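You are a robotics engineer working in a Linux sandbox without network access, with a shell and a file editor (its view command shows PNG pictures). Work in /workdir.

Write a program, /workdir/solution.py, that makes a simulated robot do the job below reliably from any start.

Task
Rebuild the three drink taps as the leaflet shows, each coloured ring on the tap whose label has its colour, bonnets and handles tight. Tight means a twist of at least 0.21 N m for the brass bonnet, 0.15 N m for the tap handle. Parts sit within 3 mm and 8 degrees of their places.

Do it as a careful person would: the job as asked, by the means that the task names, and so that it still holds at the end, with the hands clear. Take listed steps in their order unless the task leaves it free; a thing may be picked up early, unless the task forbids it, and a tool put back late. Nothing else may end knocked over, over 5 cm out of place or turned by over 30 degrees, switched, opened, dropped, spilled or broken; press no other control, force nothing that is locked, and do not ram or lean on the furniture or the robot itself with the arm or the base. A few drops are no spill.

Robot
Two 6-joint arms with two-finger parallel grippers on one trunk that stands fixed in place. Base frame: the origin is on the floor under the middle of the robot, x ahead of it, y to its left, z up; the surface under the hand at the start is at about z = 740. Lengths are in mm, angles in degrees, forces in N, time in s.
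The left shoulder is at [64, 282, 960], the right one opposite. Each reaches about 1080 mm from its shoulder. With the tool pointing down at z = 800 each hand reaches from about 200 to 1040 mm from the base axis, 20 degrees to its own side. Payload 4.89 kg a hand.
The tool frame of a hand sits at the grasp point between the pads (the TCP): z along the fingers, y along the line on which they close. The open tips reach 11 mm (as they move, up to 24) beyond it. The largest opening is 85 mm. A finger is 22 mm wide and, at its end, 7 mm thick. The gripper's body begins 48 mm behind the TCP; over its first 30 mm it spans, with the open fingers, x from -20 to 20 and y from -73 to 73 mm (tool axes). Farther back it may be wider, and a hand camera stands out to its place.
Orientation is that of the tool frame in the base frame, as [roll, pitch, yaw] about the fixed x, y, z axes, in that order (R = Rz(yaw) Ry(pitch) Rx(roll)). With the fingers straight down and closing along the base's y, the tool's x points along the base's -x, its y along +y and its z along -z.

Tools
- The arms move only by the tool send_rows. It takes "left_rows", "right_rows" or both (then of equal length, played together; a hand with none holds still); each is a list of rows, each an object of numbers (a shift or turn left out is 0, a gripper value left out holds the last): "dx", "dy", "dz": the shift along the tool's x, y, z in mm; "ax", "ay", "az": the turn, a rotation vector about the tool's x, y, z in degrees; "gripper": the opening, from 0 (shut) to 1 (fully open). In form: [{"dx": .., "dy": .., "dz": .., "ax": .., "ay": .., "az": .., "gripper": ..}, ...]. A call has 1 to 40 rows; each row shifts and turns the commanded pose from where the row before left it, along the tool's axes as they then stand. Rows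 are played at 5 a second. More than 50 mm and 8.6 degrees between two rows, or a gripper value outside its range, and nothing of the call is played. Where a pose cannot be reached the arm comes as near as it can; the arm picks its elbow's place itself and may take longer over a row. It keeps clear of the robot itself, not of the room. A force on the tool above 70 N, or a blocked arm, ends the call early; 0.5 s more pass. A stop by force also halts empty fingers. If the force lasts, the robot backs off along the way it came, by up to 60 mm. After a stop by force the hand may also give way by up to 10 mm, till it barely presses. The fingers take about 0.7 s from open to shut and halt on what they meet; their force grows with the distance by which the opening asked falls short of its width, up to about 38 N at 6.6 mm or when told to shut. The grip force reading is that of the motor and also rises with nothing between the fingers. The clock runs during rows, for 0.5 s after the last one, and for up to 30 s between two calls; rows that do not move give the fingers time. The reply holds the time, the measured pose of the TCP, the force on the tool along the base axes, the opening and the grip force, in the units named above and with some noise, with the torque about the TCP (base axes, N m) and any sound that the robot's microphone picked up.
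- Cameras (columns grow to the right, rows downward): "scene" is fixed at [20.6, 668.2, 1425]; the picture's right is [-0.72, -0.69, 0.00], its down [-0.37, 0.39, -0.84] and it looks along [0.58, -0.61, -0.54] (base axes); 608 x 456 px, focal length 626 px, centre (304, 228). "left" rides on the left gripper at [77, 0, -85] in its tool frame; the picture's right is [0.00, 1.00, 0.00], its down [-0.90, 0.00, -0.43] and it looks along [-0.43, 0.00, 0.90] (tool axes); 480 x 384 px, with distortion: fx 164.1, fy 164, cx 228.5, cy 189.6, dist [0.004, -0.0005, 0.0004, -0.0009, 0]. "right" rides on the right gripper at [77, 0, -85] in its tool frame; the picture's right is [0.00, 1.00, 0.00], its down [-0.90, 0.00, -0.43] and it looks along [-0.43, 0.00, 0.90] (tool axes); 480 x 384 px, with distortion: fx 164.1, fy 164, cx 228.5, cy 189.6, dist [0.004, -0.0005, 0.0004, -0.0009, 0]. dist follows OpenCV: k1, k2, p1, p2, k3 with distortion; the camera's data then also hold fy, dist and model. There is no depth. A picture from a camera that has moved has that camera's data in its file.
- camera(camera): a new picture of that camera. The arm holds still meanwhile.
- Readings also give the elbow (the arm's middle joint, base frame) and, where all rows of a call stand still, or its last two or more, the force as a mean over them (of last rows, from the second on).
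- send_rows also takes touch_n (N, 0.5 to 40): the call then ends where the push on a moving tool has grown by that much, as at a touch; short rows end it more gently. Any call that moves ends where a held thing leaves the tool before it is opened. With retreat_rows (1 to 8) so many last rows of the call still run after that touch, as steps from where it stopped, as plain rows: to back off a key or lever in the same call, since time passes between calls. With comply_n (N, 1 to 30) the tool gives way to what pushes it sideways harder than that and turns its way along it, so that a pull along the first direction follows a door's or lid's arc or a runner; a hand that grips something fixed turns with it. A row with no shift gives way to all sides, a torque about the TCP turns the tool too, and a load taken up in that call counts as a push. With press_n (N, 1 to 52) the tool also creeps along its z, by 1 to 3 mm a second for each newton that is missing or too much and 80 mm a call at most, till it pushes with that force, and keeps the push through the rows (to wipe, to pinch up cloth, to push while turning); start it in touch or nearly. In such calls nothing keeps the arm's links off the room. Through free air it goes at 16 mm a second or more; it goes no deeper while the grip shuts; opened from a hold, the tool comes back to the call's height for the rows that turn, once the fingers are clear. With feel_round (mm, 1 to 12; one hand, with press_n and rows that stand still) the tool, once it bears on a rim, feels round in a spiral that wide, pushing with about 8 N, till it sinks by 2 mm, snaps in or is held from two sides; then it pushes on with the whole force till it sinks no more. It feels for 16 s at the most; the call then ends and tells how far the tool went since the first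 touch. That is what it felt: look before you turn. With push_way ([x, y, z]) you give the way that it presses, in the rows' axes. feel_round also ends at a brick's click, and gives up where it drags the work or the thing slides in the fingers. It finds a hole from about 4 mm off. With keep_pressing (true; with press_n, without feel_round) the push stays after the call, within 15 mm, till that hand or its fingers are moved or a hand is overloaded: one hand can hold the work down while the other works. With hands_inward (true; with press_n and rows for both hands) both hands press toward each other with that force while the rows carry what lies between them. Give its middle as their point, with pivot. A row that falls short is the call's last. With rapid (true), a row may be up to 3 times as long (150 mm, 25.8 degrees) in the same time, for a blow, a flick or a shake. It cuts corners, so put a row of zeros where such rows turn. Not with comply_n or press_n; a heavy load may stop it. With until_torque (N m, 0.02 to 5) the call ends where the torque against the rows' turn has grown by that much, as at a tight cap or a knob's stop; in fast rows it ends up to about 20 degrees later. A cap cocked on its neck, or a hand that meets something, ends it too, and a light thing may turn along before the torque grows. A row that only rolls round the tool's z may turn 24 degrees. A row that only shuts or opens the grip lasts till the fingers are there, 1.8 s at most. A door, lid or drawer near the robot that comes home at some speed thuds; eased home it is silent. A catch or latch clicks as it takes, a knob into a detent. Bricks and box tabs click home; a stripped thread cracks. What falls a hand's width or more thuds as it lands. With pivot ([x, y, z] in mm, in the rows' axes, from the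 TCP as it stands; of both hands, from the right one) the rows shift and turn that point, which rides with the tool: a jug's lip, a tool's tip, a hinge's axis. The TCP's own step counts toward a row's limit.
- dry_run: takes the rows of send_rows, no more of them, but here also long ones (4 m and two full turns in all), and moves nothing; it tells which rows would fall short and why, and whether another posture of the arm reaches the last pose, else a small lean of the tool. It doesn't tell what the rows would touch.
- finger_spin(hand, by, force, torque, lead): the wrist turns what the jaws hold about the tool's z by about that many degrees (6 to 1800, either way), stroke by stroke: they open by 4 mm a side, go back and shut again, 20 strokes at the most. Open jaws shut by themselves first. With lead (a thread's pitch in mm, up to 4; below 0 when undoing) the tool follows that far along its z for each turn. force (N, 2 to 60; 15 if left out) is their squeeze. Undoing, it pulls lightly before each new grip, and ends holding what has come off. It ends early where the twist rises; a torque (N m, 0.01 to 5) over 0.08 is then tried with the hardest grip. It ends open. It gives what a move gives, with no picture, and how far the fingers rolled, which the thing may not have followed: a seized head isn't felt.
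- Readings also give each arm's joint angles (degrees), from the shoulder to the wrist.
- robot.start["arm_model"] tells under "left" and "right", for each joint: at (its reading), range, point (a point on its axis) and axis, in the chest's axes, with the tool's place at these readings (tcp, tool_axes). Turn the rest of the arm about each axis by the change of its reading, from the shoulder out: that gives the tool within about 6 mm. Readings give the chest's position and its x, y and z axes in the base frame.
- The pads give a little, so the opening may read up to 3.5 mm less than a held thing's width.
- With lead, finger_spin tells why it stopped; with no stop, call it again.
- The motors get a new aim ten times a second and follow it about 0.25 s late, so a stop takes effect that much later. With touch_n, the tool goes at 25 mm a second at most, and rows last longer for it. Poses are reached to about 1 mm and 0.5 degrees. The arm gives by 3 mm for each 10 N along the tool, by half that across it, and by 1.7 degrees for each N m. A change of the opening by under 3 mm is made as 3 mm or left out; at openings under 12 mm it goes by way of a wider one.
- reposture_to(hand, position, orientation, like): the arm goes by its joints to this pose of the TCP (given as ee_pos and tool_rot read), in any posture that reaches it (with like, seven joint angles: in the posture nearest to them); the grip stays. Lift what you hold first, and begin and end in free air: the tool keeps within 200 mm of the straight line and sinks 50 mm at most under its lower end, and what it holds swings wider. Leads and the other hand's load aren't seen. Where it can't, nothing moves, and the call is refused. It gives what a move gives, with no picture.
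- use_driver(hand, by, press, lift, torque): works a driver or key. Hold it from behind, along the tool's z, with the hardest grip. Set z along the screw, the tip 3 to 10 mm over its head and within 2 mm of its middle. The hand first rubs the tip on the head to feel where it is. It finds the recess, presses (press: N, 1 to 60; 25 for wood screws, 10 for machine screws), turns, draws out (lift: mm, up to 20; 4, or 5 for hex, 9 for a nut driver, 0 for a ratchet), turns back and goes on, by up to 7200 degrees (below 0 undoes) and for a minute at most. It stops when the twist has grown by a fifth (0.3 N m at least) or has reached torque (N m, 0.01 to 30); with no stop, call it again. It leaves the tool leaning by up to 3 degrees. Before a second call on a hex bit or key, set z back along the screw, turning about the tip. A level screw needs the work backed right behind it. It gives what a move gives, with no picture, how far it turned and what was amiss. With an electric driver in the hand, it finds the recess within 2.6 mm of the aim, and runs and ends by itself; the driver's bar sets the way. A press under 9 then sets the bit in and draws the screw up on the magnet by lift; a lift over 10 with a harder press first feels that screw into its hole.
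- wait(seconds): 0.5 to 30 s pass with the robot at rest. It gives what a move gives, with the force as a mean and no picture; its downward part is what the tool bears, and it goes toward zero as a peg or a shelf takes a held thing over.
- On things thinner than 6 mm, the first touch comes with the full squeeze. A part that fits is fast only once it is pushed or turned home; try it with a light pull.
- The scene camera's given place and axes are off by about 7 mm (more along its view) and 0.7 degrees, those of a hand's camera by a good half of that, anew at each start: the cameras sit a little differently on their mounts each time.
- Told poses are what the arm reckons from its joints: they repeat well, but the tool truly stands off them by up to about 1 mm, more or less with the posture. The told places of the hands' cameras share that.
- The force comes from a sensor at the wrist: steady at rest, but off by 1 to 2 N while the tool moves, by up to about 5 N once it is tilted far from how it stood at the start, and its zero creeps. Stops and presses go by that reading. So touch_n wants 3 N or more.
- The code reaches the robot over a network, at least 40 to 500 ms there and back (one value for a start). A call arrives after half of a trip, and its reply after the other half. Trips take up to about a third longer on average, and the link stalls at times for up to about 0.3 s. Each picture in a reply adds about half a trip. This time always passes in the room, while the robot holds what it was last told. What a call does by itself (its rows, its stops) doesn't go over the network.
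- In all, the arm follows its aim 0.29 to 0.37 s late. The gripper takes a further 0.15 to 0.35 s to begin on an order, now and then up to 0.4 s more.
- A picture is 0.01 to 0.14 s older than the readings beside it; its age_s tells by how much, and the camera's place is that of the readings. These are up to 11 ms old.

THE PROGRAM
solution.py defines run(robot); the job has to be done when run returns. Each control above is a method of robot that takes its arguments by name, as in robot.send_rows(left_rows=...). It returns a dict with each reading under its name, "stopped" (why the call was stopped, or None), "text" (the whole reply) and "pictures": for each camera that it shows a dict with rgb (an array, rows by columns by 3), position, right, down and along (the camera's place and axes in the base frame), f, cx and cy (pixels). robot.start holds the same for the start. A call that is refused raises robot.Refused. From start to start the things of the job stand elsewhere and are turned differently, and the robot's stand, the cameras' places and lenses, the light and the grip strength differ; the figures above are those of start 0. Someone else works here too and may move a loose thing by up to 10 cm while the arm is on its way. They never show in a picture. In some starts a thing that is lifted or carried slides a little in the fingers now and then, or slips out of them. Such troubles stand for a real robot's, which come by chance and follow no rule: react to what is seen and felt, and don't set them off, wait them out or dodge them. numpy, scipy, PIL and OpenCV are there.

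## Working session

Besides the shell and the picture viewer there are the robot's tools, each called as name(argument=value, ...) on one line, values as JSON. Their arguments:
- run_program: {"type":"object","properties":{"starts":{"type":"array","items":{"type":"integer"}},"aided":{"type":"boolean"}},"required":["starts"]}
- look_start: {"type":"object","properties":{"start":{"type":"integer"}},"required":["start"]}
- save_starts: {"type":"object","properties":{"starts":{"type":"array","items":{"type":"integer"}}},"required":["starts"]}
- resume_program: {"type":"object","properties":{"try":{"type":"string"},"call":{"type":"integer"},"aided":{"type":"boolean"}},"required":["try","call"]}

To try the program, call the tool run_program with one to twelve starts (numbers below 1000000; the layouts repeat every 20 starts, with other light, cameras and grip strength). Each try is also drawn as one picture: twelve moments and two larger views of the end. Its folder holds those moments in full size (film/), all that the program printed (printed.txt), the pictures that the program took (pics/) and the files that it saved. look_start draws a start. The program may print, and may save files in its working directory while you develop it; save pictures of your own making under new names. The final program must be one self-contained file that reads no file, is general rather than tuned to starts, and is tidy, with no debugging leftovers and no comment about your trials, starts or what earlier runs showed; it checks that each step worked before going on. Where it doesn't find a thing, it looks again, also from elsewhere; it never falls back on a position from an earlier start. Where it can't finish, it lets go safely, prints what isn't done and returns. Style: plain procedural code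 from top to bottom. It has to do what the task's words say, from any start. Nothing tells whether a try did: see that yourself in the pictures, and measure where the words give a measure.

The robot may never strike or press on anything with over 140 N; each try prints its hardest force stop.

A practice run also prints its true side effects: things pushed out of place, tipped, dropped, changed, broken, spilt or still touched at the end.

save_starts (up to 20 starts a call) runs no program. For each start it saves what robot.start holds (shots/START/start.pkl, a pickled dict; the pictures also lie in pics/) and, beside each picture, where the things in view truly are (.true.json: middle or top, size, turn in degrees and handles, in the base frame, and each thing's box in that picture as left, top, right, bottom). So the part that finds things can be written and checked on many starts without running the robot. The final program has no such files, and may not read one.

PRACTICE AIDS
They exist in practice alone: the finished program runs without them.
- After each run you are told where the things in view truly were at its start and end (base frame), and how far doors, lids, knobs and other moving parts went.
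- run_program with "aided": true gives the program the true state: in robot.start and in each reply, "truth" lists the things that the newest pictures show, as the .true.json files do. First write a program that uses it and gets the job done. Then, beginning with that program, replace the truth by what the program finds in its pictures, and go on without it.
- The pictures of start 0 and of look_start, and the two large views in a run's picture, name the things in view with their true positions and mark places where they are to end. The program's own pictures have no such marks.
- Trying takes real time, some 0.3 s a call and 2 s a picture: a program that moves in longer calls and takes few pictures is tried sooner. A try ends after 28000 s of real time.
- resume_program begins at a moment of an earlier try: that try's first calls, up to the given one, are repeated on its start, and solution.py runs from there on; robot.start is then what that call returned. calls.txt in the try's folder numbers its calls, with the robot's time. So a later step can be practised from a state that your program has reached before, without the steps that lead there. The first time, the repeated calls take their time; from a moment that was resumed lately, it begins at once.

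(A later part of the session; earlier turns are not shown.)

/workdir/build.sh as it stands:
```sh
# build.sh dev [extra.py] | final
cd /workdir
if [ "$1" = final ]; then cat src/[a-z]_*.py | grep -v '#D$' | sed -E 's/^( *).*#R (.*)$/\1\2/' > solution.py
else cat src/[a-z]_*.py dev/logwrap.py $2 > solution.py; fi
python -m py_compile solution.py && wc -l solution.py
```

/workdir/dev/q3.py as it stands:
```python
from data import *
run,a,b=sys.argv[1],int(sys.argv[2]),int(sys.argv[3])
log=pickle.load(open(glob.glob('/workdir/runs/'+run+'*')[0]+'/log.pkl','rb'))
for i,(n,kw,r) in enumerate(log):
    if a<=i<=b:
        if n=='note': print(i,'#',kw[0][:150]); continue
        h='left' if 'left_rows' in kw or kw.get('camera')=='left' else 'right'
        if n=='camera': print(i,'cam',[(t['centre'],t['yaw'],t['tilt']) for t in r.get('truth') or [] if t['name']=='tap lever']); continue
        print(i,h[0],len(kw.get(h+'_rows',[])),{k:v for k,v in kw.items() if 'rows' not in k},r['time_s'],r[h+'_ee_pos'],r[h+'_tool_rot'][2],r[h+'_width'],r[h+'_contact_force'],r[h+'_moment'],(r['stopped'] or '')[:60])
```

```bash
cd /workdir && cat src/e_pick.py
```

```text
# Picking up and carrying

def shape_of(kind):
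    return kind.split()[-1]


def holding(hand):
    return arms[hand]['held'] is not None and abs(reading(hand, 'width') - arms[hand]['width']) < 2.5


def release(hand):
    grip(hand, HOLD[shape_of(arms[hand]['held'])]['opening'])
    arms[hand]['held'] = None


def seize(hand, kind, width=None):
    """Shuts the jaws on a part, and opens them again if what they meet is not as wide as it should be."""
    arms[hand].update(held=kind, width=grip(hand, 0), gripped_at=measured(hand)[0][2])
    if abs(arms[hand]['width'] - (width or HOLD[shape_of(kind)]['width'])) > 1.8:
        log('ODD width', kind, arms[hand]['width'])  #D
        release(hand)
    return holding(hand)


def hand_points(opening):
    """Points on the gripper and its camera, in the frame of a level hand with z up."""
    half = opening / 2
    levels = ((-22, 11, half + 8), (0, 11, half + 11), (20, 13, half + 24),
              (48, 20, half + 42), (78, 20, half + 42), (78, 33, 22))
    points = [(i * x, j * y, z) for z, x, y in levels for i in (-1, 0, 1) for j in (-1, 1)]
    return np.array(points + [(-x, y, z) for x in (57, 85, 112) for y in (-22, 22) for z in (74, 110)], float)


def hand_room(xy, z, yaw, opening):
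    """The gap between a level hand and the head, the rack and the leaflet."""
    return clearance(place((*xy, yaw), hand_points(opening)) + [0, 0, z]).min()


def table_room(xy, z, yaw, opening):
    """The gap round a hand close over the table, loose parts included."""
    points = place((*xy, yaw), hand_points(opening))
    low = points[points[:, 2] + z < TABLE + 30, :2]
    gaps = [max(np.linalg.norm(low - other['at'], axis=1).min(initial=99) - 16, 0) for other in world['parts']]
    return min([hand_room(xy, z, yaw, opening)] + gaps)


def wrist_range(hand, xy):
    return heading(hand, xy) + np.arange(-160, 161, 5)


def grasp_yaw(hand, xy, hold, wish):
    """The yaw nearest to the one wished for at which the hand has room round a part."""
    return max(wrist_range(hand, xy),
               key=lambda yaw: min(table_room(xy, hold['take'], yaw, hold['opening']), 15) - 0.01 * abs(yaw - wish))


def reaches(hand, xy, margin=0.0):
    """Whether the hand gets down to the table there: neither too far out, nor too close beside the trunk."""
    near_enough = np.linalg.norm(xy - arms[hand]['base'], axis=-1) < REACH - margin
    return near_enough & (xy[..., 0] > 200 + 0.4 * abs(xy[..., 1]) + margin)


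def forget(part):
    world['parts'] = [other for other in world['parts'] if other is not part]


def remember(kind, at):
    world['parts'].append(dict(kind=kind, at=at, range=400, votes={kind: 1}))
    return world['parts'][-1]


def candidates(kind):
    """The known parts of a kind, nearest first, and after them the strays."""
    return sorted((part for part in world['parts'] if part['kind'] in (kind, 'stray')),
                  key=lambda part: (part['kind'] != kind, np.linalg.norm(part['at'] - arms['left']['base'])))


def look_around(hand, xy):
    for yaw in arms[hand]['yaw'] + np.array([0, 150]):
        note_parts(look(hand, xy, 980, yaw))


def search(kind):
    """Looks over the whole table, from more and more sides, until a part of this kind shows."""
    for turn, hand in itertools.product((0, 130, -130), ('left', 'right')):
        for x, y, yaw in VIEWS[hand]:
            note_parts(look(hand, (x - abs(turn), y), VIEW_Z, yaw + turn))
            if candidates(kind):
                return
    raise RuntimeError('no %s was found' % kind)


def take_height(kind, xy):
    return HOLD[shape_of(kind)]['take'] + floor((*xy, 0)) - TABLE


def has_room(kind, xy, yaw):
    return hand_room(xy, take_height(kind, xy), yaw, HOLD[shape_of(kind)]['opening']) > -1


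def approach(hand, kind, xy, yaw):
    """Brings the open hand close over a loose part and looks between the fingers."""
    travel(hand, xy, take_height(kind, xy) + 36, yaw, opening=HOLD[shape_of(kind)]['opening'])
    return unmasked(picture(hand))


def pick(hand, kind, xy, width=None, tilt=0.0):
    """Goes down round a part, the hand leaning by tilt, and grips it."""
    sine = np.sin(np.radians(tilt))
    xy, take = xy + 21 * sine * direction(arms[hand]['yaw']), take_height(kind, xy) + 10 * abs(sine)
    move(hand, (*xy, take + 20), lean=turn_y(tilt), settle=True)
    move(hand, (*xy, take), lean=turn_y(tilt), step=5, touch_n=6)
    log('take touched' if measured(hand)[0][2] > take + 3 else 'down', measured(hand)[0][2] - take)  #D
    return measured(hand)[0][2] < take + 3 and seize(hand, kind, width)


def draw_clear(hand, kind, at, grasps):
    """Takes a part that lies against something by its near side, the hand leaning back, and stands it on a free spot.

    Each of the grasps is a yaw and the part's width that way."""
    lean, take = turn_y(LEAN_BACK), take_height(kind, at) + 3
    rooms = [clearance(place((*at, yaw), lean.apply(hand_points(width + 12)) + [-SET_BACK, 0, take])).min()
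             for yaw, width in grasps]
    yaw, width = grasps[np.argmax(rooms)]
    log('ODD draw', kind, local(world['head'], (*at, 0))[:2].round(), round(yaw - world['head'][2]), width, round(max(rooms), 1))  #D
    if max(rooms) < -3:
        raise RuntimeError('the hand has no room round the %s' % kind)
    world['fallen'].add(kind)
    xy = at - SET_BACK * direction(yaw)
    travel(hand, xy, world['safe'], yaw, opening=width + 12)
    for z in (world['safe'], take + 20):
        move_freely(hand, (*xy, z), yaw, lean=lean, settle=True)
    move(hand, (*xy, take), yaw, lean, step=5, touch_n=6)
    log('ODD down', measured(hand)[0][2] - take)  #D
    seize(hand, kind, width)
    move_freely(hand, (*xy, take + LOW_CARRY), yaw, lean=lean)
    move_freely(hand, (*(xy - 40 * direction(yaw)), take + LOW_CARRY), yaw, lean=lean)
    if still_holding(hand):
        set_down(hand)
    else:
        look_around(hand, at)


def take_part(hand, part):
    """Takes an upright part off the table. False if it is not there, or not in the jaws afterwards."""
    kind, shape = part['kind'], shape_of(part['kind'])
    forget(part)
    yaw = grasp_yaw(hand, part['at'], HOLD[shape], wrist_yaw(hand, part['at'], world['head'][2] + 90))
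    if not has_room(kind, part['at'], yaw):
        draw_clear(hand, kind, part['at'], [(yaw, HOLD[shape]['width']) for yaw in wrist_range(hand, part['at'])])
        return False
    shot = approach(hand, kind, part['at'], yaw)
    score, middle, top = locate(shot, (*part['at'], TABLE), shape, 9)
    xy, share = exact_middle(shot, shape, middle[:2])  #R xy = exact_middle(shot, shape, middle[:2])[0]
    colour = max(COLOURS, key=lambda name: np.dot(top[:2] * TONE_WEIGHT[:2], HUES[name][:2]))
    log('take', hand, kind, part['at'], xy - part['at'], round(yaw), round(score, 2), round(share, 2), colour)  #D
    if score > GOOD_MATCH and kind_of(shape, colour) == kind and pick(hand, kind, xy):
        return True
    look_around(hand, part['at'])
    for other in world['parts']:
        if other['kind'] == kind and np.linalg.norm(other['at'] - part['at']) < 6:
            other.update(kind='stray', votes={'stray': 10})
    return False


def free_spot(near, behind=(0.0, 0.0)):
    """A clear piece of table that both arms reach, with nothing in the way from there to behind it."""
    spots = grid(*AREA, MAP_STEP, TABLE + 5)
    good = cv2.blur(world['table'], (21, 21)) > 0.93
    for hand in arms:
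        good &= reaches(hand, spots[..., :2], 50)
    for shift in np.linspace((0, 0, 0), (*behind, 0), 4):
        good &= clearance(spots + shift) > 75
        for part in world['parts']:
            good &= np.linalg.norm((spots + shift)[..., :2] - part['at'], axis=2) > 65
    if not good.any():
        raise RuntimeError('there is no free spot on the table')
    return min(spots[good][:, :2], key=lambda spot: np.linalg.norm(spot - near))


def still_holding(hand):
    """Whether the part is still in the jaws. If it has slipped out, notes that and looks where it went."""
    arm = arms[hand]
    if arm['held'] and not holding(hand):
        log('LOST', arm['held'], measured(hand)[0], reading(hand, 'width'))  #D
        world['fallen'].add(arm['held'])
        world['lost_at'], arm['held'] = arm['p'][:2], None
        look_around(hand, world['lost_at'])
    return holding(hand)


def way_round(start, goal):
    """The corners of a short way that keeps off the head and the rack, where a fallen part would be hard to get at."""
    stops = place(world['head'], ROUND_HEAD)
    stops = stops[(clearance(stops) > 30) & reaches(world['working'], stops[:, :2]) & (stops[:, 0] > NEAR_EDGE)]
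    stops = np.vstack([(*goal, TABLE), (*start, TABLE), stops])
    spots = np.linspace(stops[:, None], stops, 80)
    cost = np.linalg.norm(stops[:, None] - stops, axis=2) * (1 + 6 * ramp(clearance(spots), 70, 0).mean(0)) + 20
    for tap in map(tap_at, range(3)):
        if min(np.hypot(*(tap - goal)), np.hypot(*(tap - start))) > 20:
            cost += 1e4 * (np.linalg.norm(spots[..., :2] - tap, axis=-1).min(0) < 45)
    onward, way = dijkstra(cost, indices=0, return_predecessors=True)[1], [1]
    while way[-1]:
        way.append(onward[way[-1]])
    return stops[way, :2]


def glide(hand, xy, z, yaw, margin):
    """Moves at the low height z toward xy as far as the hand keeps its margin of room; True if that is all the way."""
    arm = arms[hand]
    poses = np.linspace((*arm['p'][:2], arm['yaw']), (*xy, yaw), 60)
    room = np.array([hand_room(pose[:2], z, pose[2], arm['width']) for pose in poses])
    count = np.logical_and.accumulate(room >= min(margin, room[0] - 1)).sum()
    log('glide', count, round(np.hypot(*(poses[count - 1][:2] - xy))))  #D
    for pose in poses[[0, count - 1]]:
        if holding(hand) and np.linalg.norm((*pose[:2], z) - arm['p']) > 10:
            move_freely(hand, (*pose[:2], z), pose[2], step=25)
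    return count == len(poses)


def carry(hand, xy, z, yaw):
    """Brings the held part to xy and z; False if it is lost on the way.

    A small part stays close over the table as far as the hand has room, so that it cannot fall far."""
    arm = arms[hand]
    shape = shape_of(arm['held'])
    low, high = HOLD[shape]['take'] + LOW_CARRY, max(HOLD[shape]['carry'], world['safe'])
    corners = way_round(arm['p'][:2], xy)
    gone = np.cumsum(np.linalg.norm(np.diff(corners, axis=0), axis=1) + 1)
    log('way', local(world['head'], np.c_[corners, corners[:, 0]])[:, :2].round().tolist())  #D
    for corner, share, leg_yaw in zip(corners[1:], gone / gone[-1], arm['yaw'] + (yaw - arm['yaw']) * gone / gone[-1]):
        rising = share == 1 and z > low
        glided = shape in SHAPES and arm['p'][2] < low + 5 and glide(hand, corner, low, leg_yaw, 40 if rising else 10)
        if holding(hand) and (rising or not glided):
            travel(hand, corner, z if share == 1 else high, leg_yaw, high)
        if not holding(hand):
            break
    return still_holding(hand)


def set_down(hand, turn=0.0, beyond=(0.0, 0.0)):
    """Stands the held part on the nearest free spot, turned by about turn; beyond is how far it sticks out."""
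    kind = arms[hand]['held']
    hold = HOLD[shape_of(kind)]
    spot = free_spot(arms[hand]['p'][:2], beyond)
    if carry(hand, spot, hold['take'] + LOW_CARRY, grasp_yaw(hand, spot, hold, wrist_yaw(hand, spot, arms[hand]['yaw'] + turn))):
        move(hand, (*spot, hold['take'] + 12), settle=True)
        move(hand, (*spot, hold['take'] - 2), step=4, touch_n=4)
        release(hand)
        remember(kind, spot)


def tip_over(yaw):
    """The right hand leans the part that it holds, the side toward its camera up, and lets it settle on the table."""
    lean = turn_y(TIP_TO)
    spot = free_spot(TIP_AT, 240 * direction(yaw))
    if carry('right', spot, HOLD[shape_of(arms['right']['held'])]['take'] + LOW_CARRY, yaw):
        move_freely('right', (*spot, TABLE + 42), yaw, lean=lean, settle=True)
        move('right', (*spot, TABLE + 15), yaw, lean, step=3, touch_n=4)
        log('tipped', spot, measured('right')[0], reading('right', 'width'))  #D
        release('right')
        move_freely('right', (*spot, TABLE + 90), yaw, lean=lean)
        move_freely('right', (*spot, TABLE + 130), yaw, settle=True)
        look_around('right', spot)


def look_down_on(hand, at):
    """A picture with the camera right above a spot, as low as there is room for."""
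    views = [(at + CAMERA_AT[0] * direction(yaw), z, yaw) for z in (776, 795, 850, world['safe'])
             for yaw in heading(hand, at) + np.array([150, -150, 120, -120, 90, -90, 60, -60])]
    xy, z, yaw = next(view for view in views if view[1] > 850 or (reaches(hand, view[0]) and table_room(*view, 50) > 15))
    travel(hand, xy, z, wrist_yaw(hand, xy, yaw), opening=50)
    return picture(hand)


def stand_up(stray):
    """Looks closely at a part that may have fallen over, and returns it if it stands upright.

    A part on its side or upside down is given a quarter turn instead, always the same way round."""
    forget(stray)
    hand = 'right' if reaches('right', stray['at']) else 'left'
    shot = look_down_on(hand, stray['at'])
    seen = plan_view(shot, stray['at'])
    shape = shape_of(stray['kind'])
    if seen is None and shape in SHAPES and locate(shot, (*stray['at'], TABLE), shape, 6)[0] > GOOD_MATCH:
        seen = stray['kind'], stray['at'], None
    log('ODD stray', stray['kind'], stray['at'], round(shot['tcp'][2]), seen)  #D
    if seen is None:
        world['blanks'].append(stray['at'])
        return look_around(hand, stray['at'])
    kind, at, axis = seen
    if axis is None and right_way_up(shot, shape_of(kind), at):
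        return remember(kind, at)
    world['fallen'].add(kind)
    hold, wish = HOLD[shape_of(kind)], heading('right', TIP_AT) - 70
    yaws = wrist_range(hand, at) if axis is None else [wrist_yaw(hand, at, axis + 90 * k) for k in range(4)]
    widths = (hold['width'], hold['width'] if axis is None else SHAPES[shape_of(kind)][0])
    grasps = [(yaw, widths[k % 2]) for k, yaw in enumerate(yaws) if abs(yaw - heading(hand, at)) < WRIST_LIMIT]
    yaw, width = max(grasps, key=lambda grasp: min(table_room(at, hold['take'], grasp[0], hold['opening']), 6)
                     - 4 * (grasp[1] != hold['width']) - 0.002 * abs(grasp[0] - wish))
    if not has_room(kind, at, yaw):
        return draw_clear(hand, kind, at, grasps)
    tipping = hand == 'right' and width == hold['width']
    approach(hand, kind, at, yaw)
    if not pick(hand, kind, at, width, TIP_FROM if tipping else 0.0):
        look_around(hand, at)
    elif tipping:
        tip_over(wish)
    else:
        set_down(hand)


def fetch_part(kind):
    """Gets a bush, a bonnet or a ring into the left hand; the right hand brings over what is out of its reach."""
    for _ in range(16):
        if not candidates(kind):
            search(kind)
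        part = candidates(kind)[0]
        if part['kind'] != kind or kind in world['fallen']:
            part = stand_up(part)
        if part is None or part['kind'] != kind:
            continue
        if reaches('left', part['at']):
            if take_part('left', part):
                return
        elif take_part('right', part):
            set_down('right')
    raise RuntimeError('the %s could not be picked up' % kind)


def find_lying(kind):
    """Looks for a fallen lever or handle, first where it was lost, and measures it from right above."""
    views = [('left', *world['lost_at'], yaw) for yaw in (0, 120, -120)]
    for hand, x, y, yaw in views + [(hand, *view) for hand in VIEWS for view in VIEWS[hand]]:
        shot = look(hand, (x, y), 980, yaw)
        score, pose = match_lying(shot, kind, camera_pose(shot)[0][:2], 210)
        log('ODD far', kind, round(score, 2), pose)  #D
        if score > 0.3:
            hand = 'right' if reaches('right', pose[:2]) else 'left'
            score, pose = match_lying(look_down_on(hand, pose[:2]), kind, pose[:2], 70)
            log('ODD near', kind, round(score, 2), pose)  #D
            if score > 0.45:
                return pose
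    raise RuntimeError('the %s that fell was not found' % kind)


def hand_over(kind, pose):
    """The right hand raises the lever or handle that it has gripped at pose upright, and the left one takes it from above."""
    rod = LYING[kind]
    foot, (p, rotation) = rod['grips'][0][0], measured('right')
    in_hand = rotation.inv().apply(place(pose, (foot, 0, floor((*p[:2], 0)) + rod['axis'])) - p)
    yaw, lean = heading('right', HAND_OVER_AT) + 30, turn_y(rod['slope'] - 90)
    if carry('right', HAND_OVER_AT[:2], HAND_OVER_AT[2], yaw):
        move_freely('right', HAND_OVER_AT, yaw, lean=lean, settle=True)
    if not still_holding('right'):
        return False
    p, rotation = measured('right')
    take = p + rotation.apply(in_hand) + [0, 0, rod['top'] - foot]
    move_freely('left', take + [0, 0, 50], wrist_yaw('left', take, yaw + 180), opening=HOLD[kind]['opening'], settle=True)
    handed = not move('left', take, step=5, touch_n=6) and seize('left', kind)
    log('ODD handed', handed, measured('left')[0] - take, reading('left', 'width'), reading('left', 'contact_force'))  #D
    if handed:
        release('right')
    else:
        move_freely('left', take + [0, 0, 50], None)
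        move_freely('left', PARK['left'], 0)
    move_freely('right', p - rotation.apply((0, 0, 60)), yaw, lean=lean)
    move_freely('right', (*TIP_AT, HAND_OVER_AT[2]), yaw)
    if still_holding('right'):
        set_down('right')
    return handed


def fetch_lying(kind):
    """Gets a fallen lever or handle into the left hand. That hand first lays it out if the right one cannot take it."""
    rod, held, flip = LYING[kind], 'lying_' + kind, 0
    choices = [('right', *rod['grips'][0], 0)] + [('left', x, width, turn) for x, width in rod['grips'] for turn in (0, 180)]
    for _ in range(6):
        pose = find_lying(kind) + [0, 0, flip]
        world['lost_at'] = pose[:2]
        world['parts'] = [part for part in world['parts'] if (abs(local(pose, (*part['at'], 0))[:2]) > (rod['half'], 10)).any()]
        grasps = []
        for hand, x, width, turn in choices:
            at = place(pose, (x, 0, 0))[:2]
            yaw = wrist_yaw(hand, at, pose[2] + turn)
            room = table_room(at, take_height(held, at), yaw, HOLD[held]['opening'])
            usable = reaches(hand, at) and abs(yaw - heading(hand, at)) < WRIST_LIMIT
            grasps.append((min(room, 8) if usable else -np.inf, hand, at, yaw, width))
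        room, hand, at, yaw, width = max(grasps, key=lambda grasp: grasp[0])
        log('ODD grasp', hand, round(yaw), np.array([grasp[0] for grasp in grasps]).round())  #D
        if room < -3:
            raise RuntimeError('the hand has no room round the %s that fell' % kind)
        approach(hand, held, at, yaw)
        if not pick(hand, held, at, width):
            flip = 180 - flip
        elif hand == 'left':
            set_down('left', -pose[2], (-100, 0))
            world['lost_at'], flip = arms['left']['p'][:2], 0
        elif hand_over(kind, pose):
            return
    raise RuntimeError('the %s that fell could not be picked up' % kind)


def rack_slot(kind, rack):
    return place(rack, (RACK_X[kind], RACK_Y[world[kind]], 0))[:2]


def fetch_from_rack(kind):
    """Gets the next lever or handle into the left hand."""
    hold = HOLD[kind]
    for _ in range(5):
        find_rack()
        rack = world['rack']
        xy = rack_slot(kind, rack)
        travel('left', xy, hold['take'] + 38, wrist_yaw('left', xy, rack[2] + 180), opening=hold['opening'])
        shot = picture('left')
        pose, share = fit_rack(shot, rack, (3, 2))
        log('rack near', pose - rack, round(share, 2))  #D
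        in_place = share > 0.4 and np.linalg.norm(rack_slot(kind, pose) - xy) < 4
        if in_place and not move('left', (*xy, hold['take']), step=5, touch_n=6) and seize('left', kind):
            move('left', (*xy, hold['take'] + 30), step=8)
            return
        if in_place and kind in world['fallen']:
            return fetch_lying(kind)
    raise RuntimeError('no %s could be taken from the rack' % kind)
```

```bash
cd /workdir && cat src/f_fit.py; cat dev/logwrap.py dev/x11.py dev/odd.sh dev/sum.sh dev/lint.py dev/data.py
```

```text
# Assembling

def height():
    return measured('left')[0][2]


def pressing(rows, force, **options):
    """Plays rows while the left hand presses down; returns why they were stopped, or None."""
    stopped = send('left', rows, press_n=force, **options)['stopped']
    p, rotation = measured('left')
    set_belief('left', p - [0, 0, 0.3 * max(reading('left', 'contact_force')[2], 0)], rotation)
    return stopped


def lower_home(aim, top, seat, slack):
    """Lowers the held part from top to seat, feeling for the way where it meets a rim. True if it came within slack of it."""
    yaw = arms['left']['yaw']
    move('left', (*aim, top), settle=True)
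    for radius in (3, 4, 6, 0):
        stopped = move('left', (*aim, seat - 5), yaw, step=3, touch_n=4)  #R move('left', (*aim, seat - 5), yaw, step=3, touch_n=4)
        log('lowered', measured('left')[0] - [*aim, seat], reading('left', 'contact_force'), (stopped or '')[:40])  #D
        before = height()
        if radius and before > seat + slack and holding('left'):
            stopped = pressing([{}] * 5, 6, feel_round=radius)  #R pressing([{}] * 5, 6, feel_round=radius)
            log('felt', radius, measured('left')[0] - [*aim, seat], reading('left', 'contact_force'), (stopped or '')[:60])  #D
        if not still_holding('left') or height() < seat + slack:
            return holding('left')
        if height() > before - 2:
            move('left', (*aim, before + 4), yaw, settle=True)
    return False


def dropped_in(kind, index):
    """A part that was lost right over its tap may have dropped into its place: feels for it there."""
    hold, xy = HOLD[shape_of(kind)], tap_at(index)
    if holding('left') or np.hypot(*(world['lost_at'] - xy)) > 12:
        return False
    travel('left', xy, hold['hover'], wrist_yaw('left', xy, world['head'][2] + 90), opening=hold['opening'])
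    return not move('left', (*xy, hold['seat'] + 2), step=5, touch_n=4) and seize('left', kind)


def let_go():
    release('left')
    move('left', arms['left']['p'] + [0, 0, 30], step=15)


def put_back(hand):
    """Returns the held part to the table or to its place in the rack."""
    kind = arms[hand]['held']
    if kind not in RACK_X:
        return set_down(hand)
    xy, take = rack_slot(kind, world['rack']), HOLD[kind]['take']
    if carry(hand, xy, take + 45, wrist_yaw(hand, xy, world['rack'][2] + 180)):
        lower_home(xy, take + 40, take, 9)
    if holding(hand):
        let_go()


def over_tap(index):
    """Brings the held part over its tap. Returns where the TCP has to go down, or None if the part was lost."""
    shape = shape_of(arms['left']['held'])
    hold = HOLD[shape]
    for _ in range(3):
        head = world['head']
        yaw = wrist_yaw('left', tap_at(index), *((head[2], head[2] + 180) if shape == 'lever' else (head[2] + 90,)))
        if not carry('left', tap_at(index), hold['hover'], yaw):
            return None
        shot = picture('left')
        if head_in_place(shot, index, shape != 'lever'):
            break
        find_head_again(hold['hover'] + 85)
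    else:
        raise RuntimeError('the tap head is not where it was measured')
    if shape not in SHAPES:
        return tap_at(index)
    foot = shot['tcp'][2] - (arms['left']['gripped_at'] - TABLE)
    score, middle, _ = part_match(unmasked(shot), (*shot['tcp'][:2], foot), shape, 6)  #R middle = part_match(unmasked(shot), (*shot['tcp'][:2], foot), shape, 6)[1]
    xy, share = exact_middle(unmasked(shot), shape, middle[:2], foot)
    log('in hand', round(score, 2), round(share, 2), turn_z(-yaw).apply([*(xy - shot['tcp'][:2]), 0])[:2])  #D
    off_middle = np.dot(xy - shot['tcp'][:2], direction(yaw)) if share > 0.3 else 0.0
    return tap_at(index) - off_middle * direction(yaw)


def regrip(kind, index, z):
    """Opens the jaws, winds the wrist back as far as it goes and takes hold of the part on a tap."""
    xy = tap_at(index)
    grip('left', HOLD[kind]['opening'])
    move('left', (*xy, z), heading('left', xy) + WRIST_LIMIT - 2, settle=True)
    world['zero'] = reading('left', 'moment')[2]
    return seize('left', kind)


def turn_left_over(index):
    return arms['left']['yaw'] - (heading('left', tap_at(index)) - WRIST_LIMIT + 2)


def nudge(angle):
    """Turns the held part a little; returns the torque with which it then resists being tightened."""
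    send('left', [{'az': angle}, {}, {}])
    set_belief('left', arms['left']['p'], measured('left')[1])
    return reading('left', 'moment')[2] - world['zero']


def tighten(thread, index):
    """Turns on in small steps while the twist grows. True when it is firm, or stays high while the pads slip."""
    twists = []
    while turn_left_over(index) > 8:
        twists.append(nudge(4.0))
        high = sum(twist > thread['enough'] for twist in twists)
        if high > 10 or (high > 1 and twists[-1] > thread['firm']):
            log('curve', np.array(twists))  #D
            return True
        if len(twists) > 3 and max(twists[-4:]) < 0.06:
            break
    log('curve on', np.array(twists))  #D
    return False


def lever_is_home(index):
    """Lets go of a lever and feels for its top with the shut jaws."""
    if holding('left'):
        release('left')
    move('left', (*tap_at(index), LEVER_TOP + 20), step=15)
    grip('left', 0)
    touched = move('left', (*tap_at(index), LEVER_TOP - 8), step=3, touch_n=4)
    felt = height()
    log('ODD top', felt, bool(touched))  #D
    move('left', (*tap_at(index), LEVER_TOP + 20), step=15)
    return touched and felt < LEVER_TOP + 4


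def find_slot(index):
    """Unless a lever is plainly home, turns it under a light push until its tongue has dropped into the slot."""
    seat = HOLD['lever']['seat']
    if (height() < seat + SLACK and 'lever' not in world['fallen']) or lever_is_home(index):
        return True
    for _ in range(3):
        if regrip('lever', index, seat + 5):
            pressing([{'az': 5.0}] * 40, 3, until_torque=0.15)
        log('ODD slot', measured('left')[0] - [*tap_at(index), seat], round(turn_left_over(index)))  #D
        if lever_is_home(index):
            return True
    return False


def screw_down(kind, index):
    """Turns a bonnet or a handle down its thread and tightens it. What binds before the thread's end is backed off."""
    thread, turned = THREAD[kind], 0.0
    for _ in range(18):
        start, count = arms['left']['yaw'], int(turn_left_over(index) / 22)
        stopped = count > 0 and pressing([{'az': 22.0}] * count, 3, until_torque=0.12)
        log('stroke', count, measured('left')[0] - [*tap_at(index), 0], round(arms['left']['yaw']), reading('left', 'contact_force'), (stopped or '')[:40])  #D
        if stopped and turned + start - arms['left']['yaw'] < thread['turn']:
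            log('ODD binds')  #D
            pressing([{'az': -22.0}] * max(1, int((start - arms['left']['yaw']) / 22)), 3)
        elif stopped and tighten(thread, index):
            log('turned', round(turned + start - arms['left']['yaw']))  #D
            if kind == 'handle':
                # The lever has twisted in its slot; this takes it back toward straight.
                log('back', round(nudge(-8.0), 2))  #R nudge(-8.0)
            return True
        turned += start - arms['left']['yaw']
        if turn_left_over(index) < 60 and not regrip(kind, index, min(height(), thread['hold'])):
            break
    return False


def mount(kind, index):
    """Fetches one part and fits it to a tap."""
    shape = shape_of(kind)
    hold = HOLD[shape]
    for _ in range(5):
        log('==', kind, index)  #D
        if shape in RACK_X:
            fetch_from_rack(kind)
        else:
            fetch_part(kind)
        aim = over_tap(index)
        slack = LEVER_SLACK if kind == 'lever' else SLACK
        if aim is not None and lower_home(aim, hold['hover'] - 3, hold['seat'], slack) or dropped_in(kind, index):
            break
        if holding('left'):
            log('ODD put back')  #D
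            move('left', (*arms['left']['p'][:2], hold['hover']), step=8)
            put_back('left')
    else:
        raise RuntimeError('the %s did not go onto its tap' % kind)
    if shape in RACK_X:
        world[kind] += 1
    fast = screw_down(kind, index) if kind in THREAD else kind != 'lever' or find_slot(index)
    if shape == 'handle':
        world['safe'] = 1010
    if holding('left'):
        let_go()
    if not fast:
        raise RuntimeError('the %s did not go fully home' % kind)


def clear_hands():
    """Puts down what the working hand still holds and takes it out of the way."""
    hand = world['working']
    try:
        if holding(hand):
            put_back(hand)
        park(hand)
    except Exception as trouble:
        print('The %s hand could not be cleared: %s.' % (hand, trouble))
        grip(hand, 50)


def run(robot):
    begin(robot)
    steps = [(shape, index) for shape in ('lever', 'bush', 'bonnet', 'ring', 'handle') for index in range(3)]
    try:
        survey()
        while steps:
            shape, index = steps[0]
            mount(kind_of(shape, world['labels'][index]), index)
            steps.pop(0)
    except Exception as trouble:
        import traceback; traceback.print_exc()  #D
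        left_over = ', '.join('%s on tap %d' % (shape, index + 1) for shape, index in steps)
        print('Stopped: %s. Not done: %s.' % (trouble, left_over))
    clear_hands()


import pickle
np.set_printoptions(precision=2,suppress=True,linewidth=250)
class Log:
    def __init__(s,robot):
        s.robot=robot; s.start=robot.start; s.Refused=robot.Refused; s.log=[('start',{},s.pack(robot.start))]; s.truth=robot.start.get('truth'); s.n=0; s.out=open('log.txt','w')
    def pack(s,r):
        r=dict(r); r.pop('text',None)
        if r.get('pictures'): r['pictures']={k:dict(v,rgb=cv2.imencode('.png',v['rgb'])[1]) for k,v in r['pictures'].items()}
        return r
    def __getattr__(s,n):
        f=getattr(s.robot,n)
        def g(**kw):
            r=f(**kw); s.log.append((n,kw,s.pack(r))); s.n+=1
            if r.get('truth'): s.truth=r['truth']
            for k in r:
                if ('sound' in k or 'hear' in k) and r[k]: log('SOUND',k,r[k])
            return r
        return g
    def note(s,*a): s.log.append(('note',a,{}))
    def save(s):
        pickle.dump(s.log,open('log.pkl','wb')); s.out.close()
def log(*a):
    r=io['robot']; t=' '.join(str(x) for x in a).replace('np.float64','').replace('np.float32','').replace('array','')
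    r.note(t); r.out.write(f"[{r.n}|{len(r.log)-1}|{io['reply']['time_s']:.0f}s] {t}\n"); r.out.flush()
real_run=run
def run(robot):
    robot=Log(robot)
    try: (main if 'main' in globals() else real_run)(robot)
    finally:
        log('END'); robot.save()
# parts put against the head on purpose, upright or on their sides
real_set=set_down
job={}
def truth_near(kind,at):
    name={'bush':'nylon bush','bonnet':'brass bonnet'}.get(kind,kind)
    return min((t for t in io['robot'].truth if t['name']==name),key=lambda t:np.hypot(*(np.array(t['centre'][:2])-at)))
def set_down(hand,*a):
    if not job.get('to'): return real_set(hand,*a)
    (x,y,turn),job['to']=job['to'],None
    head=world['head']; at=place(head,(x,y,0))[:2]; yaw=wrist_yaw(hand,at,head[2]+turn); lean=turn_y(LEAN_BACK); kind=arms[hand]['held']
    xy=at-SET_BACK*direction(yaw); take=HOLD[shape_of(kind)]['take']+3
    move(hand,(*arms[hand]['p'][:2],950),lean=lean); move(hand,(*xy,950),yaw,lean); move(hand,(*xy,take+20),yaw,lean,settle=True); move(hand,(*xy,take-2),yaw,lean,step=4,touch_n=4)
    grip(hand,arms[hand]['width']+12); arms[hand]['held']=None; move(hand,(*xy,950),yaw,lean); move(hand,(*xy,950),yaw)
    look_around(hand,at); t=truth_near(kind,at); log('ODD placed',kind,local(head,t['centre']).round(),t['tilt'])
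    job['at']=np.array(t['centre'][:2])
def main(robot):
    begin(robot); survey(); rng=np.random.default_rng(int(abs(world['head'][0]*1000)))
    for x,y,yaw in VIEWS['right']: note_parts(look('right',(x,y),VIEW_Z,yaw))
    for kind in rng.permutation(['bush','bonnet','red ring','yellow ring'])[:3]:
        kind=str(kind); shape=shape_of(kind); h,r=SHAPES[shape]; lying=rng.random()<0.65; ends=lying and rng.random()<0.6
        log('ODD ==',kind,'lying' if lying else 'upright','ends' if ends else '')
        try:
            part=[p for p in candidates(kind) if p['kind']==kind and reaches('right',p['at'],30)][-1]; at=part['at']; forget(part)
            gap=(h/2 if lying and not ends else r)+2.5
            spots=[(rng.uniform(-130,130),-62-gap,90),(rng.uniform(-130,130),101+gap,-90),(146+gap,rng.uniform(-30,90),180),(-146-gap,rng.uniform(-30,90),0)]
            def ok(s):
                p=place(world['head'],(s[0],s[1],0))[:2]; q=p-90*direction(world['head'][2]+s[2])
                return reaches('right',p,20) and clearance((*q,770))>70 and abs(wrap(world['head'][2]+s[2]-heading('right',p)))<160 and all(np.hypot(*(o['at']-p))>45 for o in world['parts'])
            spots=[s for s in spots if ok(s)]; to=spots[rng.integers(len(spots))]
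            grasps=[(heading('right',at)-60,HOLD[shape]['width'])]
            if lying:
                approach('right',kind,at,grasp_yaw('right',at,HOLD[shape],0)); pick('right',kind,at,None,TIP_FROM); wish=heading('right',TIP_AT)-70; tip_over(wish)
                at=np.array(truth_near(kind,arms['right']['p'][:2])['centre'][:2]); k,at,axis=plan_view(look_down_on('right',at),at)
                grasps=[(wrist_yaw('right',at,axis+90*ends,axis+90*ends+180),h if ends else HOLD[shape]['width'])]
                world['parts']=[p for p in world['parts'] if np.hypot(*(p['at']-at))>25]
            job['to']=to; draw_clear('right',kind,at,grasps)
            others=[p for p in world['parts'] if np.hypot(*(p['at']-job['at']))>25 and p['kind']==kind]
            for p in others: forget(p); world['blanks'].append(p['at'])
            real_note=note_parts
            def only(shot):
                real_note(shot); world['parts']=[p for p in world['parts'] if all(np.hypot(*(p['at']-o['at']))>25 for o in others)]
            globals()['note_parts']=only
            try: fetch_part(kind)
            finally: globals()['note_parts']=real_note
            picture('left'); t=truth_near(kind,measured('left')[0][:2]); log('ODD OK',t['tilt']); set_down('left')
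        except Exception as e:
            log('ODD FAIL',repr(e)); job['to']=None
            for hand in arms:
                if holding(hand): release(hand)
    clear_hands()
for d in /workdir/runs/$1*; do echo "# ${d##*/} $(head -c 300 $d/printed.txt)"; grep -E "ODD|felt${2:+|$2}" $d/log.txt | grep -vE "${3:-XXXX}" | sed -E 's/^\[[0-9]+\|([0-9]+)\|[0-9]+s\]/\1/; s/ODD //; s/[][()]//g; s/ +/ /g; s/([0-9]\.[0-9]{2})[0-9]+/\1/g; s/\.0,/,/g' | cut -c1-${W:-130} | awk '{printf "%s; ", $0} END{print ""}' | sed 's/; \([0-9]*\) forced/\n\1 forced/g'; done
for d in /workdir/runs/$1_start*; do echo "# ${d##*_start} $(head -c 200 $d/printed.txt | head -2) felt:$(grep -c felt $d/log.txt) turned:$(grep -o 'turned [0-9]*' $d/log.txt | cut -c8- | tr '\n' ' ') back:$(grep -o 'back .*' $d/log.txt | cut -c6- | tr '\n' ' ')"
grep -E "LOST|SOUND|travel|touched|head again|ODD" $d/log.txt | cut -c1-190 | head -${2:-8}; done
import ast, builtins, sys, symtable
src = open(sys.argv[1]).read()
tree = ast.parse(src)
top = symtable.symtable(src, 'x', 'exec')
defined = {s.get_name() for s in top.get_symbols() if s.is_assigned() or s.is_imported() or s.is_namespace()}
used = set()
def walk(t):
    for s in t.get_symbols():
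        if s.is_global() and s.is_referenced():
            used.add(s.get_name())
            if s.get_name() not in defined and not hasattr(builtins, s.get_name()):
                print('undefined', s.get_name(), 'in', t.get_name())
    for c in t.get_children():
        walk(c)
walk(top)
print('unused globals', sorted(defined - used - {'run'}))
for f in ast.walk(tree):
    if isinstance(f, ast.FunctionDef):
        st = {n.id for n in ast.walk(f) if isinstance(n, ast.Name) and isinstance(n.ctx, ast.Store)} | {a.arg for a in f.args.args}
        ld = {n.id for n in ast.walk(f) if isinstance(n, ast.Name) and isinstance(n.ctx, ast.Load)}
        if st - ld - {'_'}:
            print('unused local', f.name, st - ld - {'_'})
print('longest', max(map(len, src.splitlines())))
import pickle,glob,sys,json
sys.path.insert(0,'/workdir/dev')
import numpy as np,cv2
from mont import mont
class FakeRobot:
    def __init__(s,start): s.start=start
def unpack(r):
    r=dict(r)
    if r.get('pictures'): r['pictures']={k:dict(v,rgb=cv2.imdecode(v['rgb'],1) if v['rgb'].ndim<3 else v['rgb']) for k,v in r['pictures'].items()}
    return r
def load(run,S):
    """returns start reply, list of (tag, shot, truth)"""
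    log=pickle.load(open(run+'/log.pkl','rb'))
    rb=FakeRobot(unpack(log[0][2])); S.begin(rb); out=[]; tag=None
    for n,kw,r in log[1:]:
        if n=='note': tag=kw[0]; continue
        if n=='camera':
            r=unpack(r); rb.camera=lambda camera,r=r: r
            if kw['camera']=='scene': out.append((tag,r['pictures']['scene'],r.get('truth'))); continue
            sh=S.picture(kw['camera']); sh['width']=S.io['reply'][kw['camera']+'_width']; out.append((tag,sh,r.get('truth')))
        else: S.io['reply']=r
    return rb.start,out
RUNS=sorted(glob.glob('/workdir/runs/01[89]_start*'),key=lambda s:s[-3:])
def lib(*names):
    import types
    S=types.ModuleType('S')
    for n in names: exec(compile(open(f'/workdir/src/{n}.py').read(),n,'exec'),S.__dict__)
    return S
```

```bash
cd /workdir && sh build.sh final && cp solution.py v/solution_044pre.py && python dev/lint.py solution.py; ls runs | tail -8; sh dev/odd.sh 043 | cut -c1-900; cat dev/pic.py; cat dev/sub.py
```

```text
1360 solution.py
unused globals []
longest 129
042_start430
042_start432
042_start433
042_start434
043_start441
043_start445
043_start448
043_start454
# 043_start441 
95 == bush lying ends; 122 draw bush -81. -337. -324 8.0 247.7; 128 down -0.39; 144 placed bush -13. -75. 750. 90; 206 FAIL RuntimeError'no bush was found'; 207 == red ring upright ; 208 draw red ring 38. -269. -400 24.0 101.3; 213 down -1.0; 229 placed red ring -160. -3. 747. 0; 234 stray red ring 423.25 76. 776 'red ring', 423.93, 75.66, None; 236 draw red ring -159. -3. -360 24.0 7.3; 243 down -0.29; 259 stray red ring 360. 85. 776 'red ring', 363.3 , 84.37, None; 272 OK 0; 279 == bonnet lying ; 308 draw bonnet -67. -337. -237 30.4 253.6; 314 down -0.39; 330 placed bonnet -100. 114. 756. 90; 335 stray stray 510. 175. 794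 'bonnet', 508.24, 176.73, -101.71; 336 draw bonnet -100. 115. -449 30.4 7.1; 342 down -0.39; 357 stray bonnet 520. 240. 776 'bonnet', 531.39, 235.16, -98.88; 390 stray bonnet 476.25 -256.25 775 'bonnet', 476.56, -256.4 , None; 403 OK 0; 
# 043_start445 
95 == bonnet lying ; 122 draw bonnet 317. -81. -156 30.4 153.4; 128 down -0.29; 144 placed bonnet 158. 56. 756. 90; 149 stray stray 630. -97.5 795 'bonnet', 627.26, -98.34, -87.51; 150 draw bonnet 159. 58. -176 30.4 5.6; 156 down -0.10; 171 stray bonnet 555. -205. 776 'bonnet', 558.36, -201.78, -81.83; 199 stray bonnet 488.5 -260.75 776 'bonnet', 488.06, -258.6 , None; 228 stray stray 497.5 -257.5 776 'bonnet', 492.39, -249.52, -70.92; 251 stray stray 517.5 -255. 776 'bonnet', 513.27, -245.57, -69.98; 279 stray bonnet 485.5 -254.5 776 'bonnet', 485.32, -254.51, None; 292 OK 0; 299 == red ring lying ends; 328 draw red ring 341. -144. -247 14.0 193.0; 334 down 0.20; 350 placed red ring -114. -77. 751. 90; 355 stray stray 502.5 180. 776 'red ring', 499.49, 178.52, -93.31; 376 stray red ring 440. 185. 775 'red ring', 439.56, 184.54, -94.87; 406 stray red ring 539.5 -210. 776 'red ring', 538.
# 043_start448 
103 == bush upright ; 104 draw bush 119. -294. -69 20.8 39.7; 109 down 0.10; 111 width bush 0.0; 120 FAIL KeyError'at'; 121 == red ring lying ends; 148 draw red ring -180. -259. 11 14.0 168.5; 154 down 0.20; 170 placed red ring -65. -76. 751. 90; 176 stray stray 572.5 400. 776 None; 188 stray stray 487.5 -70. 777 'red ring', 489.05, -72.35, -168.78; 209 stray red ring 500. -175. 776 'red ring', 500.6 , -174.91, -171.72; 237 stray red ring 425.5 -282.25 776 'red ring', 425.39, -282.22, None; 266 stray stray 425. -275. 776 'red ring', 423.9 , -273.36, -67.04; 294 stray red ring 427.5 -274.5 775 'red ring', 427.39, -274.71,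 None; 307 OK 0; 314 == bonnet lying ends; 343 draw bonnet -74. -225. 12 21.0 118.0; 349 down 0.5; 365 placed bonnet -166. 83. 756. 90; 370 stray stray 350. 57.5 795 'bonnet', 356.94, 60.77, -77.36; 371 draw bonnet -165. 82. 0 21.0 13.4; 377 down 0.39; 392 stray bonnet 34
# 043_start454 
95 == bonnet lying ends; 122 draw bonnet -155. -298. -337 21.0 202.0; 128 down 34.0; 130 width bonnet 0.0; 139 FAIL KeyError'at'; 140 == bush lying ends; 148 FAIL RuntimeError'there is no free spot on the table'; 150 == red ring upright ; 151 draw red ring 104. -302. -417 24.0 83.1; 157 down -0.20; 173 placed red ring -62. -77. 747. 0; 178 stray red ring 509.25 -60.25 776 'red ring', 508.65, -59.87, None; 191 OK 0; 
# pic.py out cols scale crop run:idx ...   (nearest camera entry at or before idx)
from data import *
def get(run,idx):
    d=glob.glob(f'/workdir/runs/{run}*')[0] if '_' in run else sorted(glob.glob(f'/workdir/runs/*_start{run}'))[-1]
    log=pickle.load(open(d+'/log.pkl','rb'))
    while log[idx][0]!='camera': idx-=1
    r=unpack(log[idx][2]); im=np.ascontiguousarray(list(r['pictures'].values())[0]['rgb'][...,::-1])
    return im,r,idx
if __name__=='__main__':
    a=sys.argv; ims=[]; crop=None if a[4]=='-' else [int(x) for x in a[4].split(',')]
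    for s in a[5:]:
        run,idx=s.split(':'); im,r,i=get(run,int(idx))
        if crop: im=im[crop[1]:crop[3],crop[0]:crop[2]]
        im=cv2.resize(im,None,fx=float(a[3]),fy=float(a[3]),interpolation=cv2.INTER_CUBIC); cv2.putText(im,f'{run}:{i}',(3,14),0,0.5,(0,255,0),1); ims.append(im)
    mont(ims,'/workdir/v/'+a[1],int(a[2]))
def sub(p,old,new,n=1):
    p='/workdir/src/'+p; s=open(p).read(); assert s.count(old)==n,(p,old,s.count(old)); open(p,'w').write(s.replace(old,new))
def between(p,a,b,new):
    p='/workdir/src/'+p; s=open(p).read(); i=s.index(a); j=s.index(b,i) if b else len(s); open(p,'w').write(s[:i]+new+s[j:])
```

```bash
cd /workdir/dev && python q3.py 043_start441 140 165 2>/dev/null | cut -c1-160 | head -30; python pic.py a.png 2 1.3 - 043_start441:141 043_start441:143 043_start445:533 043_start445:535
```

```text
140 r 4 {} 186.3 [549.9, -27.3, 979.8] -102.9 20.4 [-0.2, -0.1, 0.1] [0.0, -0.03, 0.01] 
141 cam [([675.0, 244.0, 777.0], -74.0, 0), ([732.0, 261.0, 777.0], -74.0, 0), ([790.0, 278.0, 777.0], -74.0, 0)]
142 r 15 {'rapid': True} 190.5 [550.1, -27.3, 980.1] 47.2 20.4 [0.1, -0.2, 0.2] [0.05, 0.01, 0.0] 
143 cam [([675.0, 244.0, 777.0], -74.0, 0), ([732.0, 261.0, 777.0], -74.0, 0), ([790.0, 278.0, 777.0], -74.0, 0)]
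144 # ODD placed bush [-13. -75. 750.] 90
145 r 2 {} 192.1 [549.5, -27.3, 1030.6] 47.2 20.4 [-0.4, -0.1, -0.3] [0.02, -0.06, -0.01] 
146 r 19 {} 196.7 [300.2, -689.8, 1101.7] 110.2 20.4 [0.0, 0.1, 0.2] [-0.01, 0.0, 0.01] 
147 l 9 {} 199.2 [519.6, 320.0, 1030.7] 179.9 85.2 [-0.3, 1.0, 0.1] [-0.13, -0.02, -0.01] 
148 cam [([675.0, 244.0, 777.0], -74.0, 0), ([732.0, 261.0, 777.0], -74.0, 0), ([790.0, 278.0, 777.0], -74.0, 0)]
149 l 9 {} 202.4 [759.4, 319.9, 1029.5] 179.9 85.2 [0.3, 0.4, -0.5] [-0.05, 0.05, 0.0] 
150 cam [([675.0, 244.0, 777.0], -74.0, 0), ([732.0, 261.0, 777.0], -74.0, 0), ([790.0, 278.0, 777.0], -74.0, 0)]
151 l 9 {} 205.5 [779.4, 60.3, 1029.8] 179.9 85.2 [0.3, 0.5, 0.3] [-0.06, 0.05, 0.0] 
152 cam [([675.0, 244.0, 777.0], -74.0, 0), ([732.0, 261.0, 777.0], -74.0, 0), ([790.0, 278.0, 777.0], -74.0, 0)]
153 l 8 {} 208.3 [690.7, -139.9, 1028.5] 155.0 85.2 [-0.2, 0.0, 0.4] [0.01, -0.01, 0.02] 
154 cam [([675.0, 244.0, 777.0], -74.0, 0), ([732.0, 261.0, 777.0], -74.0, 0), ([790.0, 278.0, 777.0], -74.0, 0)]
155 l 9 {} 211.4 [490.8, -250.6, 1029.2] 160.0 85.2 [0.2, 0.8, 0.6] [-0.09, 0.05, 0.0] 
156 cam [([675.0, 244.0, 777.0], -74.0, 0), ([732.0, 261.0, 777.0], -74.0, 0), ([790.0, 278.0, 777.0], -74.0, 0)]
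157 l 10 {} 214.6 [519.9, 30.2, 1029.7] -179.9 85.2 [0.2, 0.0, 0.7] [0.01, 0.02, 0.0] 
158 cam [([675.0, 244.0, 777.0], -74.0, 0), ([732.0, 261.0, 777.0], -74.0, 0), ([790.0, 278.0, 777.0], -74.0, 0)]
159 l 15 {} 218.9 [418.6, 518.8, 1101.7] -179.9 85.2 [0.3, 0.5, 0.7] [-0.07, 0.04, -0.03] 
160 r 13 {} 222.3 [519.9, -330.7, 1030.5] 179.7 20.4 [-0.2, -0.1, 0.2] [0.01, -0.04, 0.01] 
161 cam [([675.0, 244.0, 777.0], -74.0, 0), ([732.0, 261.0, 777.0], -74.0, 0), ([790.0, 278.0, 777.0], -74.0, 0)]
162 r 9 {} 225.3 [760.0, -329.2, 1030.5] -179.8 20.4 [-0.1, -0.3, 0.2] [0.03, -0.03, 0.01] 
163 cam [([675.0, 244.0, 777.0], -74.0, 0), ([732.0, 261.0, 777.0], -74.0, 0), ([790.0, 278.0, 777.0], -74.0, 0)]
164 r 9 {} 228.4 [800.4, -100.4, 1030.2] -165.1 20.4 [-0.6, -0.3, 0.2] [0.04, -0.09, 0.0] 
165 cam [([675.0, 244.0, 777.0], -74.0, 0), ([732.0, 261.0, 777.0], -74.0, 0), ([790.0, 278.0, 777.0], -74.0, 0)]
```

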